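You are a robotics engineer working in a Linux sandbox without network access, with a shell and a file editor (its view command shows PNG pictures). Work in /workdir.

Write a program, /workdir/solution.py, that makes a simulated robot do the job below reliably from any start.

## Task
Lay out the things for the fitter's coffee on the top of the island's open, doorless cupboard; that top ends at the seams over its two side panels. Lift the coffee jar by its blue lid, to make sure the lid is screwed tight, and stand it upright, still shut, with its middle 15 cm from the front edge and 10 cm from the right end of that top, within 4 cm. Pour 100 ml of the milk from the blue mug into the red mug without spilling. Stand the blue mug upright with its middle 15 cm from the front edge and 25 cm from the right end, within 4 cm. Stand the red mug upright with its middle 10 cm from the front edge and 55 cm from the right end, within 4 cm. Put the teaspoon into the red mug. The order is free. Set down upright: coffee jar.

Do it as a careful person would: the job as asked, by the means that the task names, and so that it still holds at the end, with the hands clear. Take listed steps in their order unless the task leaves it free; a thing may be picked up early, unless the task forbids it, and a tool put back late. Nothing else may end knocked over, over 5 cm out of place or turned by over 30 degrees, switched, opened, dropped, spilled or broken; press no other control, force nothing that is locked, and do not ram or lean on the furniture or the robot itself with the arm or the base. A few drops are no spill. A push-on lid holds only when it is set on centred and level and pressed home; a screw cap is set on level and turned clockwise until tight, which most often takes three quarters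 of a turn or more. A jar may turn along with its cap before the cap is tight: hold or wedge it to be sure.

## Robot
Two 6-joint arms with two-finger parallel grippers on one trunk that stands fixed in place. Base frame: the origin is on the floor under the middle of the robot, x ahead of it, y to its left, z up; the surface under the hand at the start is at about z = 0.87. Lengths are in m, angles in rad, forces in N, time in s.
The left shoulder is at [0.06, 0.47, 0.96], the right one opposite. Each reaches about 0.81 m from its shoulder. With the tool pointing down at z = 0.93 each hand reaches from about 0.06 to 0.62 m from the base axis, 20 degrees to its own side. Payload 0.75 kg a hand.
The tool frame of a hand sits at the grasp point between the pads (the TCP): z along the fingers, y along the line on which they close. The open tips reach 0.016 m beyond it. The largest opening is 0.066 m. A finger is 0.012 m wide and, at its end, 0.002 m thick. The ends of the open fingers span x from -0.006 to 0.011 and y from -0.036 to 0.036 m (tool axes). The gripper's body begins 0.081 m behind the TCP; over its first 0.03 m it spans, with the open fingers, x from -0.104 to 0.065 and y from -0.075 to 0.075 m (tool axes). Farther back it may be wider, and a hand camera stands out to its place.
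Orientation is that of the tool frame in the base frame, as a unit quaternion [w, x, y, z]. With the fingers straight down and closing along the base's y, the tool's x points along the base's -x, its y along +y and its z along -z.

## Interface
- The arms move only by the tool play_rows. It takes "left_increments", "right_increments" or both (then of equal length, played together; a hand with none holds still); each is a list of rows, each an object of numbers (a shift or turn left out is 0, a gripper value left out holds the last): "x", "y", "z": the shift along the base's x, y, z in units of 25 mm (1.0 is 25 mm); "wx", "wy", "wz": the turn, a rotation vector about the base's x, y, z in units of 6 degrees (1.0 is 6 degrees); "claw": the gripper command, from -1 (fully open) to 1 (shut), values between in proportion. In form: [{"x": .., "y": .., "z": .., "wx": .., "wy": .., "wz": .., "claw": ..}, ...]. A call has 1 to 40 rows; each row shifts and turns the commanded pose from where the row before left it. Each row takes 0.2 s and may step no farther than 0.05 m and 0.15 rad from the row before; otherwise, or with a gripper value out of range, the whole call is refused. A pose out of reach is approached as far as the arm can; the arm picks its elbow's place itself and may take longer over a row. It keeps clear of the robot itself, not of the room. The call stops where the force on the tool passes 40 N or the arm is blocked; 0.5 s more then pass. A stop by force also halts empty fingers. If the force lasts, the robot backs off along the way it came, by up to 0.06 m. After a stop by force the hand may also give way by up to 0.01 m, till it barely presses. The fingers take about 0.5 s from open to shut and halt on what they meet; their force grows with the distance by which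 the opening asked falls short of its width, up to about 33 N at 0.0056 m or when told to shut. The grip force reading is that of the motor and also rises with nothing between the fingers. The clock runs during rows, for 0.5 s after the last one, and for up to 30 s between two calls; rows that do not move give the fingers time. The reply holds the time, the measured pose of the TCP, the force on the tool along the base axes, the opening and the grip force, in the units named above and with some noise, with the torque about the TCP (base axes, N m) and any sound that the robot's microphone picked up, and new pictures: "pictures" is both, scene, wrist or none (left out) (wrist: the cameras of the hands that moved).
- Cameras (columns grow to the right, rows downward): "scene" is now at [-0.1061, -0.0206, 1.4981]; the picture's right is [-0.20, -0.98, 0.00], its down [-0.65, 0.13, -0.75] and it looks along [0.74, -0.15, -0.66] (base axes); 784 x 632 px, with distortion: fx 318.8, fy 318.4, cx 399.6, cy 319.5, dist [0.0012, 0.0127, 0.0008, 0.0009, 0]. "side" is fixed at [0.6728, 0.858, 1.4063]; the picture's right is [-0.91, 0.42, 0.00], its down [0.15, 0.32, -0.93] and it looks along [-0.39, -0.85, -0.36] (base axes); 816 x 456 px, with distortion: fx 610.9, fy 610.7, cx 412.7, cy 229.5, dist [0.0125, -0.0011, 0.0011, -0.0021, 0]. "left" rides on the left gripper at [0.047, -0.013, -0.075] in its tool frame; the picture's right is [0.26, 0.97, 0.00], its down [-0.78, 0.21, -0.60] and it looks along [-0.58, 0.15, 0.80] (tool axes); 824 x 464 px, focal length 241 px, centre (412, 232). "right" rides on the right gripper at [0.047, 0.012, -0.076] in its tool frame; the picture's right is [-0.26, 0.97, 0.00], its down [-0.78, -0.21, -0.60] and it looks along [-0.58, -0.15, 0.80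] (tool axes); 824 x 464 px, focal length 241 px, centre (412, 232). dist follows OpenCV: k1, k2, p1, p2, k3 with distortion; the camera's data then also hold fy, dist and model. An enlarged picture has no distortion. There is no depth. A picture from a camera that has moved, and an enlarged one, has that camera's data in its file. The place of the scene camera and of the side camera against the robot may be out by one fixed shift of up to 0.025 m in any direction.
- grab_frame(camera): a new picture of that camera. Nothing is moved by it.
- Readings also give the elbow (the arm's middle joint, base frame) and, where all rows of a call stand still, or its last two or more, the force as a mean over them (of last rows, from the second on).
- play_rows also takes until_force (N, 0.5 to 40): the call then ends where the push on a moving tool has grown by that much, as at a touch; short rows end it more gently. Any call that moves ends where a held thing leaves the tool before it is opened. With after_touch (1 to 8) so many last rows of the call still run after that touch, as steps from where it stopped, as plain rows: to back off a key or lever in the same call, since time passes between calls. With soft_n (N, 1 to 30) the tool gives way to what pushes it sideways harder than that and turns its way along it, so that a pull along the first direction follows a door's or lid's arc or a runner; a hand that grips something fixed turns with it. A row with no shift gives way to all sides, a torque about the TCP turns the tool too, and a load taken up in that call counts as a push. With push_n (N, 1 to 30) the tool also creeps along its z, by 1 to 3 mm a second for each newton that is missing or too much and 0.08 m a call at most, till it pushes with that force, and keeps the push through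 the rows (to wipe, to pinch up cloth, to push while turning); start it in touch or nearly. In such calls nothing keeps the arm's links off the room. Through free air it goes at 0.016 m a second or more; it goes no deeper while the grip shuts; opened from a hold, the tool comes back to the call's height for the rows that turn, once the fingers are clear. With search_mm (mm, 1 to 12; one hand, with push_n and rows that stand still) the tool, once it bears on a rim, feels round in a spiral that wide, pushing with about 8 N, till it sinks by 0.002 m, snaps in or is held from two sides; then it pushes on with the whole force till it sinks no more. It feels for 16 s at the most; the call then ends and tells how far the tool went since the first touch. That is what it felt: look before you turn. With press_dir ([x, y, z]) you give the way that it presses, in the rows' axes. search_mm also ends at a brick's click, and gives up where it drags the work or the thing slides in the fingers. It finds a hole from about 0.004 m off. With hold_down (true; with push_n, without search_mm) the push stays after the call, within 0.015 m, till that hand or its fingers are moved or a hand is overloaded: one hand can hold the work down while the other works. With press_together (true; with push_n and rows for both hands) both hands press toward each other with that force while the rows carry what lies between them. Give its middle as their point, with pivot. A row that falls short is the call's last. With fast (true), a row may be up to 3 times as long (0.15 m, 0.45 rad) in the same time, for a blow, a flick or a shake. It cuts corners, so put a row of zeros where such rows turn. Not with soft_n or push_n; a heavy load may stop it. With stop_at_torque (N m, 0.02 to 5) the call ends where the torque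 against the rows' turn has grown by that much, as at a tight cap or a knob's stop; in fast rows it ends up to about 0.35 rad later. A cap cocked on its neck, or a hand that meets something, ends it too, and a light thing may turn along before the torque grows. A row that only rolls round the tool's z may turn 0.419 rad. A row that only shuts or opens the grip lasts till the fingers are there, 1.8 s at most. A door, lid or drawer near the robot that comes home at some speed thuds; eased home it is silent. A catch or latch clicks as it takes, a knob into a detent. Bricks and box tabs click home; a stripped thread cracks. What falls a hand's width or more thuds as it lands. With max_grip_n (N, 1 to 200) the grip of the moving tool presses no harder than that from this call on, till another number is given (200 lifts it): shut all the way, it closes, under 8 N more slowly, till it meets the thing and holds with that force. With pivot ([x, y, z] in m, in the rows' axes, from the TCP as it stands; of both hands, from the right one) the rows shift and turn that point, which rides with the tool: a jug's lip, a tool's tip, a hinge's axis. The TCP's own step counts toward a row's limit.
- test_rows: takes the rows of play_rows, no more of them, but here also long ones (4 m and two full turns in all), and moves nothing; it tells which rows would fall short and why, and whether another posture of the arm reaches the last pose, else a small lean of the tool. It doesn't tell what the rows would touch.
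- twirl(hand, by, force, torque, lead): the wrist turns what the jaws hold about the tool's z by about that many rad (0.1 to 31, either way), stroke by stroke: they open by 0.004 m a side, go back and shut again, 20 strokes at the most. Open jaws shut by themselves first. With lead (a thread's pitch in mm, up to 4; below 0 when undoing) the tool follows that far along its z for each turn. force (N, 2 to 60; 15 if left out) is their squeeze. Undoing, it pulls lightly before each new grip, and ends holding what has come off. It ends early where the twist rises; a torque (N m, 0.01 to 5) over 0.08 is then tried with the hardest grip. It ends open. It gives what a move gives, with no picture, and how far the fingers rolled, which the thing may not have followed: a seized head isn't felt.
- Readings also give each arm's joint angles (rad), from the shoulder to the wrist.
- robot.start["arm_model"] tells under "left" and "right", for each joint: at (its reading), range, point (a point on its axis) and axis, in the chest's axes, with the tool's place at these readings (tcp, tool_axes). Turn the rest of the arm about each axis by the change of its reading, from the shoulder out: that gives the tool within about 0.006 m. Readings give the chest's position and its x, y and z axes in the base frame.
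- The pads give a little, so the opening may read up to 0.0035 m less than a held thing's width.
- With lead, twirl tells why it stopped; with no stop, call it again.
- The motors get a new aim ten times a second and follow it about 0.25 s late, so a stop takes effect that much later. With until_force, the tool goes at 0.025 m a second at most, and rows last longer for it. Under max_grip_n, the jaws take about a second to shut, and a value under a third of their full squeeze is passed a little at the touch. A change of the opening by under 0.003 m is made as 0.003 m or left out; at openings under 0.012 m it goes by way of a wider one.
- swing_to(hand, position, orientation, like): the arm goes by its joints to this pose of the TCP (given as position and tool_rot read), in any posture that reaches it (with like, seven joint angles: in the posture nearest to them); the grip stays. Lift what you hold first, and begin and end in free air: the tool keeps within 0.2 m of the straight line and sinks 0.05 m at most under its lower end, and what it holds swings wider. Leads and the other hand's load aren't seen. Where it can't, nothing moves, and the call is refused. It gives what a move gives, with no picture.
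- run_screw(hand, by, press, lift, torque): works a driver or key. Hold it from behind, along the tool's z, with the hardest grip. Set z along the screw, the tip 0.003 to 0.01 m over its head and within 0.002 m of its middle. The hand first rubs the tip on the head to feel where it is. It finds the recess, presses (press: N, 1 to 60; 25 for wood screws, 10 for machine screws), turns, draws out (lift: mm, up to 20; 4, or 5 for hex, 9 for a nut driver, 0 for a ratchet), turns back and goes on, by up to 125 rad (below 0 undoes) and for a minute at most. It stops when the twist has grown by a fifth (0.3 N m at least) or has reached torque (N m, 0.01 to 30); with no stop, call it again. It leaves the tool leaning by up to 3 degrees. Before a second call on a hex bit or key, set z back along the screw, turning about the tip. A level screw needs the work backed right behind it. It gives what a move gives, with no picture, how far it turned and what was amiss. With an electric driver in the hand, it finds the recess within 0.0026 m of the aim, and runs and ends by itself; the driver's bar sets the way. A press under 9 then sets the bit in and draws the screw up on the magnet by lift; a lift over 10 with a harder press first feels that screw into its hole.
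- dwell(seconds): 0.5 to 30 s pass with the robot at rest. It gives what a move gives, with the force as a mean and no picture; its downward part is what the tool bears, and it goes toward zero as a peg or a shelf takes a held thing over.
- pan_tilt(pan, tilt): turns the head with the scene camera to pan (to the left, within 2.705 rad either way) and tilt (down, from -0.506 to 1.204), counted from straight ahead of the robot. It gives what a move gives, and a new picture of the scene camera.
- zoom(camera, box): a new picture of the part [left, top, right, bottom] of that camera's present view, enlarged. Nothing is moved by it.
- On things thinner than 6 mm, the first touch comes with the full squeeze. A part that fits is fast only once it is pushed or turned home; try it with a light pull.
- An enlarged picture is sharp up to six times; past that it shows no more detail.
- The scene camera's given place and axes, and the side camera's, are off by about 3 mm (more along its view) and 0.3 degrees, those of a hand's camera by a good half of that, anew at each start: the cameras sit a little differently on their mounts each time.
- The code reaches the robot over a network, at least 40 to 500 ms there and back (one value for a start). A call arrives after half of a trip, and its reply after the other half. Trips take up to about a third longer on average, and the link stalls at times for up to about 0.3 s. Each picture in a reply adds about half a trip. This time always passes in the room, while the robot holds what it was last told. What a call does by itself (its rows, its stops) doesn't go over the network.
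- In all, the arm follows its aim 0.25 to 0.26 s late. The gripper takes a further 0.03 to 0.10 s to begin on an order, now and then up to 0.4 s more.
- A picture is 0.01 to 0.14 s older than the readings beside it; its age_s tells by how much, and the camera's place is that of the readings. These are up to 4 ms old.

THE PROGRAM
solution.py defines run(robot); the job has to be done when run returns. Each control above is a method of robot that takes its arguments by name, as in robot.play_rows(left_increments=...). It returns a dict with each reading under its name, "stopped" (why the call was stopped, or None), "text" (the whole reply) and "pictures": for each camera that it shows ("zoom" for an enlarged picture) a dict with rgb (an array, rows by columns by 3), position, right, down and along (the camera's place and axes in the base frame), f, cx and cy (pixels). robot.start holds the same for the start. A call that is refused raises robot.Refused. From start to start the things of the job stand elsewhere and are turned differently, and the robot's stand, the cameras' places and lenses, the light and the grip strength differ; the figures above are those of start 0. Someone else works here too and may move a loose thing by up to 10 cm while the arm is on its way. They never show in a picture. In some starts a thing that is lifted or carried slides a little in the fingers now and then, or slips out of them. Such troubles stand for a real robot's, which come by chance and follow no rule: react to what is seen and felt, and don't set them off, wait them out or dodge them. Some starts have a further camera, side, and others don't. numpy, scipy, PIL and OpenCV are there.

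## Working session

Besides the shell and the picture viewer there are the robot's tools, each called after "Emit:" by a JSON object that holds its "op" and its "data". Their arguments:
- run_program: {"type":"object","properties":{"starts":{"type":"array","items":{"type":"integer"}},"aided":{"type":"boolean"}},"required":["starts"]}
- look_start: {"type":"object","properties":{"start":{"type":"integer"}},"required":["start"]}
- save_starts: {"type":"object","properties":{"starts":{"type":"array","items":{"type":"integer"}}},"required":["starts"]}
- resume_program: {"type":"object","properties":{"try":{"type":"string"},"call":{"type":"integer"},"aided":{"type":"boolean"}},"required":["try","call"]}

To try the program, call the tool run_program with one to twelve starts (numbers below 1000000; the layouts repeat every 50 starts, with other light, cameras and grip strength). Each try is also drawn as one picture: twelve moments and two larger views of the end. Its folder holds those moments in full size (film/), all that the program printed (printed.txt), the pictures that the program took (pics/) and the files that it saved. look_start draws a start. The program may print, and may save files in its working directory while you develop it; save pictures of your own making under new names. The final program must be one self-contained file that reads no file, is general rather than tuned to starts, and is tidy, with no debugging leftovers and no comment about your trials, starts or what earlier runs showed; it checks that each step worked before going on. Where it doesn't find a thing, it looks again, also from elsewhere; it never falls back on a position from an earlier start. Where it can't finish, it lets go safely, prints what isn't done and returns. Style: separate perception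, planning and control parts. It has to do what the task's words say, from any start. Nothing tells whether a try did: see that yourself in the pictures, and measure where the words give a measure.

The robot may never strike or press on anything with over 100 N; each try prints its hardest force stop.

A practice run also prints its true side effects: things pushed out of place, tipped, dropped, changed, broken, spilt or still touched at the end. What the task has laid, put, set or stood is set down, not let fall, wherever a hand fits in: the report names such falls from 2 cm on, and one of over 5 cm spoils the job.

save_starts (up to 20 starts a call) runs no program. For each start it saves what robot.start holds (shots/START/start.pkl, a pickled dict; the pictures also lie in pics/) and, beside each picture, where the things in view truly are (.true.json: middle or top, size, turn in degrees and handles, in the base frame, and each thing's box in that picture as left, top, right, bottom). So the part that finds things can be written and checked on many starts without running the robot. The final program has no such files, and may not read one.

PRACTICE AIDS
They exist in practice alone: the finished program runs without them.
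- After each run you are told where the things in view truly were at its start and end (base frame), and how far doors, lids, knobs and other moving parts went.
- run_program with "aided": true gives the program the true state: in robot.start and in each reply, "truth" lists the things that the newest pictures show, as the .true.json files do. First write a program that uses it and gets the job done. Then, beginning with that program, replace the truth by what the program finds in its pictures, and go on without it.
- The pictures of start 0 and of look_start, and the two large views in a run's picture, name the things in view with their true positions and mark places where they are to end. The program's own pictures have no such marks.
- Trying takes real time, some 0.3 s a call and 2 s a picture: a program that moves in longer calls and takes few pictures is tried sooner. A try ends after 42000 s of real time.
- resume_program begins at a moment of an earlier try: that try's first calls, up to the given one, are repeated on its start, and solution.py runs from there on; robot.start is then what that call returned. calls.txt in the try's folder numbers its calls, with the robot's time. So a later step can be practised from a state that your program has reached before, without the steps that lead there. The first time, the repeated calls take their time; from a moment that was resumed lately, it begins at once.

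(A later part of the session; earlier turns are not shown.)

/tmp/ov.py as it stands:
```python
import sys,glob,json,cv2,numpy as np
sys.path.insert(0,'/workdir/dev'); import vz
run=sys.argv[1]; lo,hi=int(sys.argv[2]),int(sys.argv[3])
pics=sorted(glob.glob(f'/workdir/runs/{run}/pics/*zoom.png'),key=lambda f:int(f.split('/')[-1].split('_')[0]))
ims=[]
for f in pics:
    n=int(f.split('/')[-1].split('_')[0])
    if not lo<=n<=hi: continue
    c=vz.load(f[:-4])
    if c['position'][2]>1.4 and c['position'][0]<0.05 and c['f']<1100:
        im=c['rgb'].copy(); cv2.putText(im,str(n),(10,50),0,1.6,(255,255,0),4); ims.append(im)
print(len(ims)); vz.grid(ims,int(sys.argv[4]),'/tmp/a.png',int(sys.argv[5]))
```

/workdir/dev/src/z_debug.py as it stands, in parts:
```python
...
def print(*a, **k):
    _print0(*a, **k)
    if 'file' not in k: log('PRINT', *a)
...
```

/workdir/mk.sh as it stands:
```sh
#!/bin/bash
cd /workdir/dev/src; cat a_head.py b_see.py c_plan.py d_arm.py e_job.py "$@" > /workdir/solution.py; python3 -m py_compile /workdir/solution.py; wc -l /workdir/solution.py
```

```bash
cd /workdir; ./mk.sh; md5sum solution.py
cat > /tmp/sp.py <<'E'
import glob,re,collections
rows=[]
for f in sorted(glob.glob('/workdir/runs/04[2-9]_*/log.txt')+glob.glob('/workdir/runs/03[89]_*/log.txt')+glob.glob('/workdir/runs/040_*/log.txt')):
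    L=open(f).read().split('\n')
    for i,l in enumerate(L):
        m=re.search(r'PLAN (\w+) teaspoon (\w+) lean (\d+)',l)
        if not m: continue
        blk=[]
        for k in L[i+1:]:
            if 'survey' in k: break
            blk.append(k)
        t='\n'.join(blk); w=re.findall(r'(?:shut|hold \S+) w (\S+)',t); p=re.search(r'PRINT .*?: (.*)',t); td=re.search(r'touch exp (\S+) went (\S+)',t); sh=re.search(r'shut w \S+ shift (.*)',t)
        if w: rows.append((m[2],m[3],m[1],f.split('/')[3],w,td and td.groups(),sh[1],p[1][:40] if p else 'ok'))
c=collections.Counter((r[0],r[1],r[-1]) for r in rows)
for k in sorted(c): print(k,c[k])
for r in rows:
    if r[3].startswith('045') or 'rolled' in r[-1] or 'missed' in r[-1]: print(r)
E
python3 /tmp/sp.py
```

```text
2217 /workdir/solution.py
7516130e148e5468c97d639e3fa9f482  solution.py
('Dip', '0', 'ok') 8
('Dip', '15', 'ok') 16
('Dip', '15', 'the fingers missed the teaspoon or have ') 1
('Dip', '15', "the spoon can't be seen in the red mug.") 1
('Dip', '15', 'the spoon has rolled over in the fingers') 1
('Dip', '15', 'the spoon has swung in the fingers and h') 1
('Dip', '15', "the spoon's bowl can't be seen under the") 2
('Dip', '15', 'the teaspoon slipped out of the fingers.') 3
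('Dip', '30', 'ok') 22
('Dip', '30', 'the fingers missed the teaspoon or have ') 1
('Dip', '30', 'the spoon has swung in the fingers and h') 1
('Dip', '30', "the spoon's bowl can't be seen under the") 2
('Dip', '30', 'the teaspoon slipped out of the fingers.') 1
('Put', '0', 'ok') 24
('Put', '0', 'the teaspoon slipped out of the fingers.') 1
('Put', '15', 'ok') 11
('Put', '15', 'the spoon has rolled over in the fingers') 1
('Put', '15', 'the teaspoon slipped out of the fingers.') 1
('Put', '30', 'ok') 5
('Put', '30', 'the fingers missed the teaspoon or have ') 1
('Put', '45', 'ok') 1
('Put', '45', 'the fingers missed the teaspoon or have ') 2
('Put', '45', 'right', '038_start171', ['0.0'], ('15.1', '22.0'), '[0.5 1.3 1.7]', 'the fingers missed the teaspoon or have ')
('Put', '45', 'right', '038_start171', ['0.0'], ('14.2', '21.1'), '[0.4 0.5 1.6]', 'the fingers missed the teaspoon or have ')
('Dip', '15', 'left', '043_start309', ['0.0'], ('17.6', '16.3'), '[-0.3  1.   0.5]', 'the fingers missed the teaspoon or have ')
('Dip', '30', 'left', '043_start320', ['1.6'], ('10.4', '11.7'), '[-0.2  1.2  0. ]', 'the fingers missed the teaspoon or have ')
('Put', '30', 'right', '043_start36', ['0.0'], ('13.4', '16.7'), '[0.5 0.2 3.4]', 'the fingers missed the teaspoon or have ')
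('Put', '0', 'right', '045_start42', ['6.3', '6.3', '6.3'], ('11.6', '15.8'), '[ 0.  -0.4  0.8]', 'ok')
('Dip', '30', 'left', '045_start42', ['7.9', '7.9', '7.9', '7.9'], ('12.8', '11.8'), '[-2.8 -1.4  0.1]', 'ok')
('Put', '30', 'right', '045_start46', ['6.2', '6.2', '6.2'], ('14.5', '11.7'), '[0.1 0.2 0.5]', 'ok')
('Dip', '30', 'left', '045_start46', ['8.1', '8.1', '8.1', '8.1'], ('9.0', '2.6'), '[ 1.5  1.  -0.2]', 'ok')
('Put', '15', 'right', '045_start47', ['5.7'], ('13.5', '10.0'), '[-0.4 -0.4 -0.4]', 'the spoon has rolled over in the fingers')
('Put', '0', 'right', '045_start47', ['6.0', '6.0', '6.0'], ('13.3', '11.6'), '[-0.1 -0.3  0.2]', 'ok')
('Dip', '15', 'right', '045_start47', ['7.8'], ('11.6', '11.9'), '[-1.4  2.1 -0.4]', 'the spoon has rolled over in the fingers')
('Dip', '0', 'right', '045_start47', ['7.8', '7.8', '7.8', '7.8'], ('12.4', '15.2'), '[-1.2  1.8 -0.2]', 'ok')
('Put', '0', 'right', '045_start49', ['6.0', '6.0', '6.0'], ('15.4', '15.8'), '[-0.3  1.4  2.1]', 'ok')
('Dip', '15', 'right', '045_start49', ['8.2', '8.2', '8.2', '8.2'], ('11.2', '11.1'), '[ 1.4 -0.4 -0.1]', 'ok')
```

```bash
cd /workdir; grep -B8 -A14 "held up" runs/045_start47/log.txt | cut -c1-200; python3 /tmp/ov.py 044_start47 40 110 4 300; ls runs/044_start47/pics | grep zoom.png | sed -n 12,32p | tr '\n' ' '
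```

```text
[24 t37]  hold 1.00 w 64.2 moved [-0.1 -0.1 -0.2] [-0.2  0.3  0.1]
[27 t41]  hold 1.00 w 64.2 moved [0.  0.1 0.1] [ 0.1 -0.1 -0. ]
[29 t44]  locate True 0.70 off [  5.9 -16.2  -3. ] slant [-0.8 -0.4 -0. ] tilt 0.4
[33 t48]  touch exp 5.9 went 2.8 calls 3
[38 t58] survey blue[176 590]105 red[170 395]85 teaspoon[ 62 217]-158 coffee[149  97]0
[38 t58] PLAN left red mug Put lean 35 az 117 end [ 91.5 540.8]
[41 t67]  sight red 0.87 off [  1.7 -15.7   2.6] slant [-0.7  0.8  0. ] head 85
[43 t72]   move left [-0.6 -0.9 -6.8] [ 0.5  0.  -7. ]
[43 t72] PRINT While standing the red mug in its place: the left hand is held up.
[43 t72] RECOVER [('red mug', False, 0.033), (None, False, 0.066)] fit 0.87
[48 t84] survey blue[176 589]105 red[171 395]85 teaspoon[ 62 217]-158 coffee[149  97]0
[48 t84] PLAN right red mug Put lean 28 az 92 end [ 85.5 532. ]
[51 t92]  sight red 0.88 off [ -0.8 -18.4  -3. ] slant [-0.1 -1.8  0. ] head 85
[55 t99]   move right [-1.6  2.5 -1.1] [-1.6  2.1 -3.6] [-0.2  0.6 -2.7] [ 0.4 -1.1  0.2]
[56 t99]  sight red 0.88 off [ -0.3 -16.9  -3.1] slant [ 0.3 -2.3  0. ] head 85
[59 t104]  shut w 8.1 shift [1.2 0.4 0.8]
[61 t106]  hold 0.57 w 6.8 moved [-2.9 -1.5 -0.1] [2.2 4.9 1.2]
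[62 t111]    force right [-17. -30. -11.] elbow 0.726
[63 t111]  hold 0.56 w 6.8 moved [-0.2  0.  -0.1] [0.2 1.1 0.2]
[65 t111]  locate False 0.40 off [ -0.3 -16.9  -3.1] slant [ 0.3 -2.3  0. ] tilt 1.2
[69 t118]  touch exp 9.7 went 6.2 calls 3
[74 t132] survey blue[177 590]105 teaspoon[ 62 217]-158 coffee[149  97]0 red[ 93 536]90
[74 t132] PLAN right teaspoon Put lean 15 az 180 end [109. 330.]
7
031_zoom.png 034_zoom.png 036_zoom.png 047_zoom.png 050_zoom.png 051_zoom.png 056_zoom.png 061_zoom.png 062_zoom.png 065_zoom.png 067_zoom.png 085_zoom.png 088_zoom.png 089_zoom.png 091_zoom.png 099_zoom.png 102_zoom.png 103_zoom.png 104_zoom.png 114_zoom.png 117_zoom.png 
```

View /tmp/a.png

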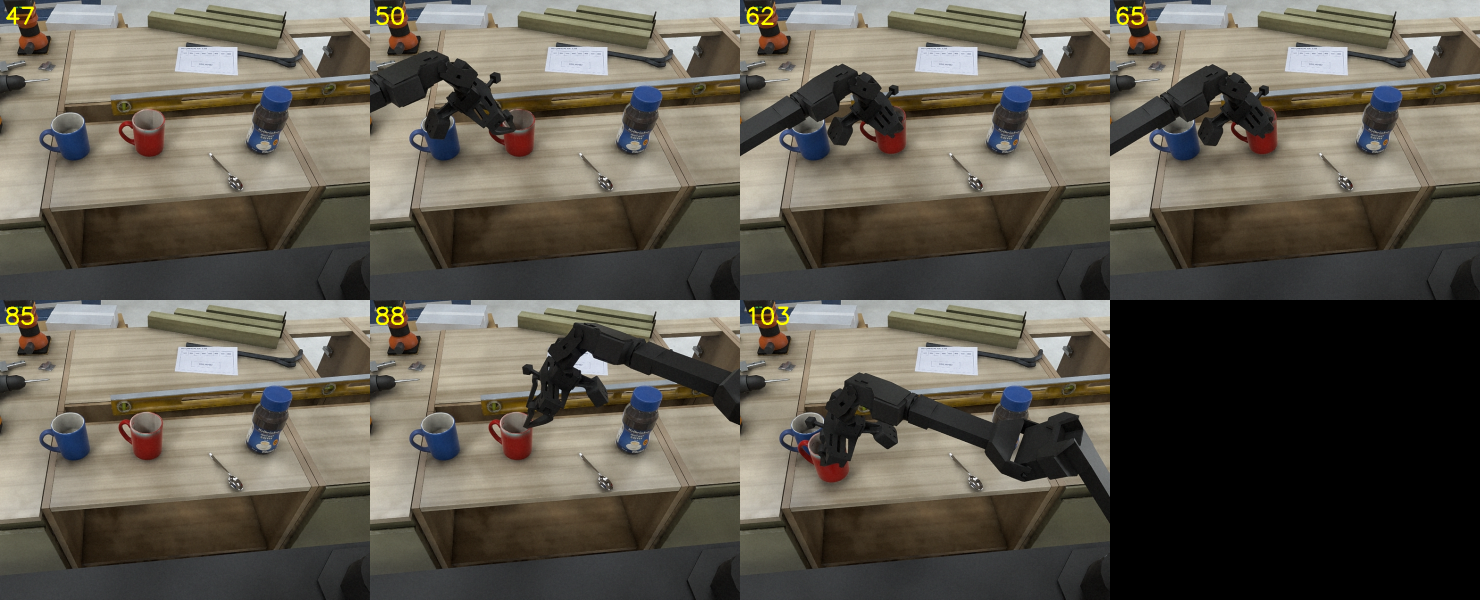

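```bash
cd /workdir; cmp solution.py runs/044_start42/solution.py && echo "same as tested"; python3 -c "import solution; print(solution.run)"
```

```text
same as tested
<function run at 0x7fcdf912d620>
```

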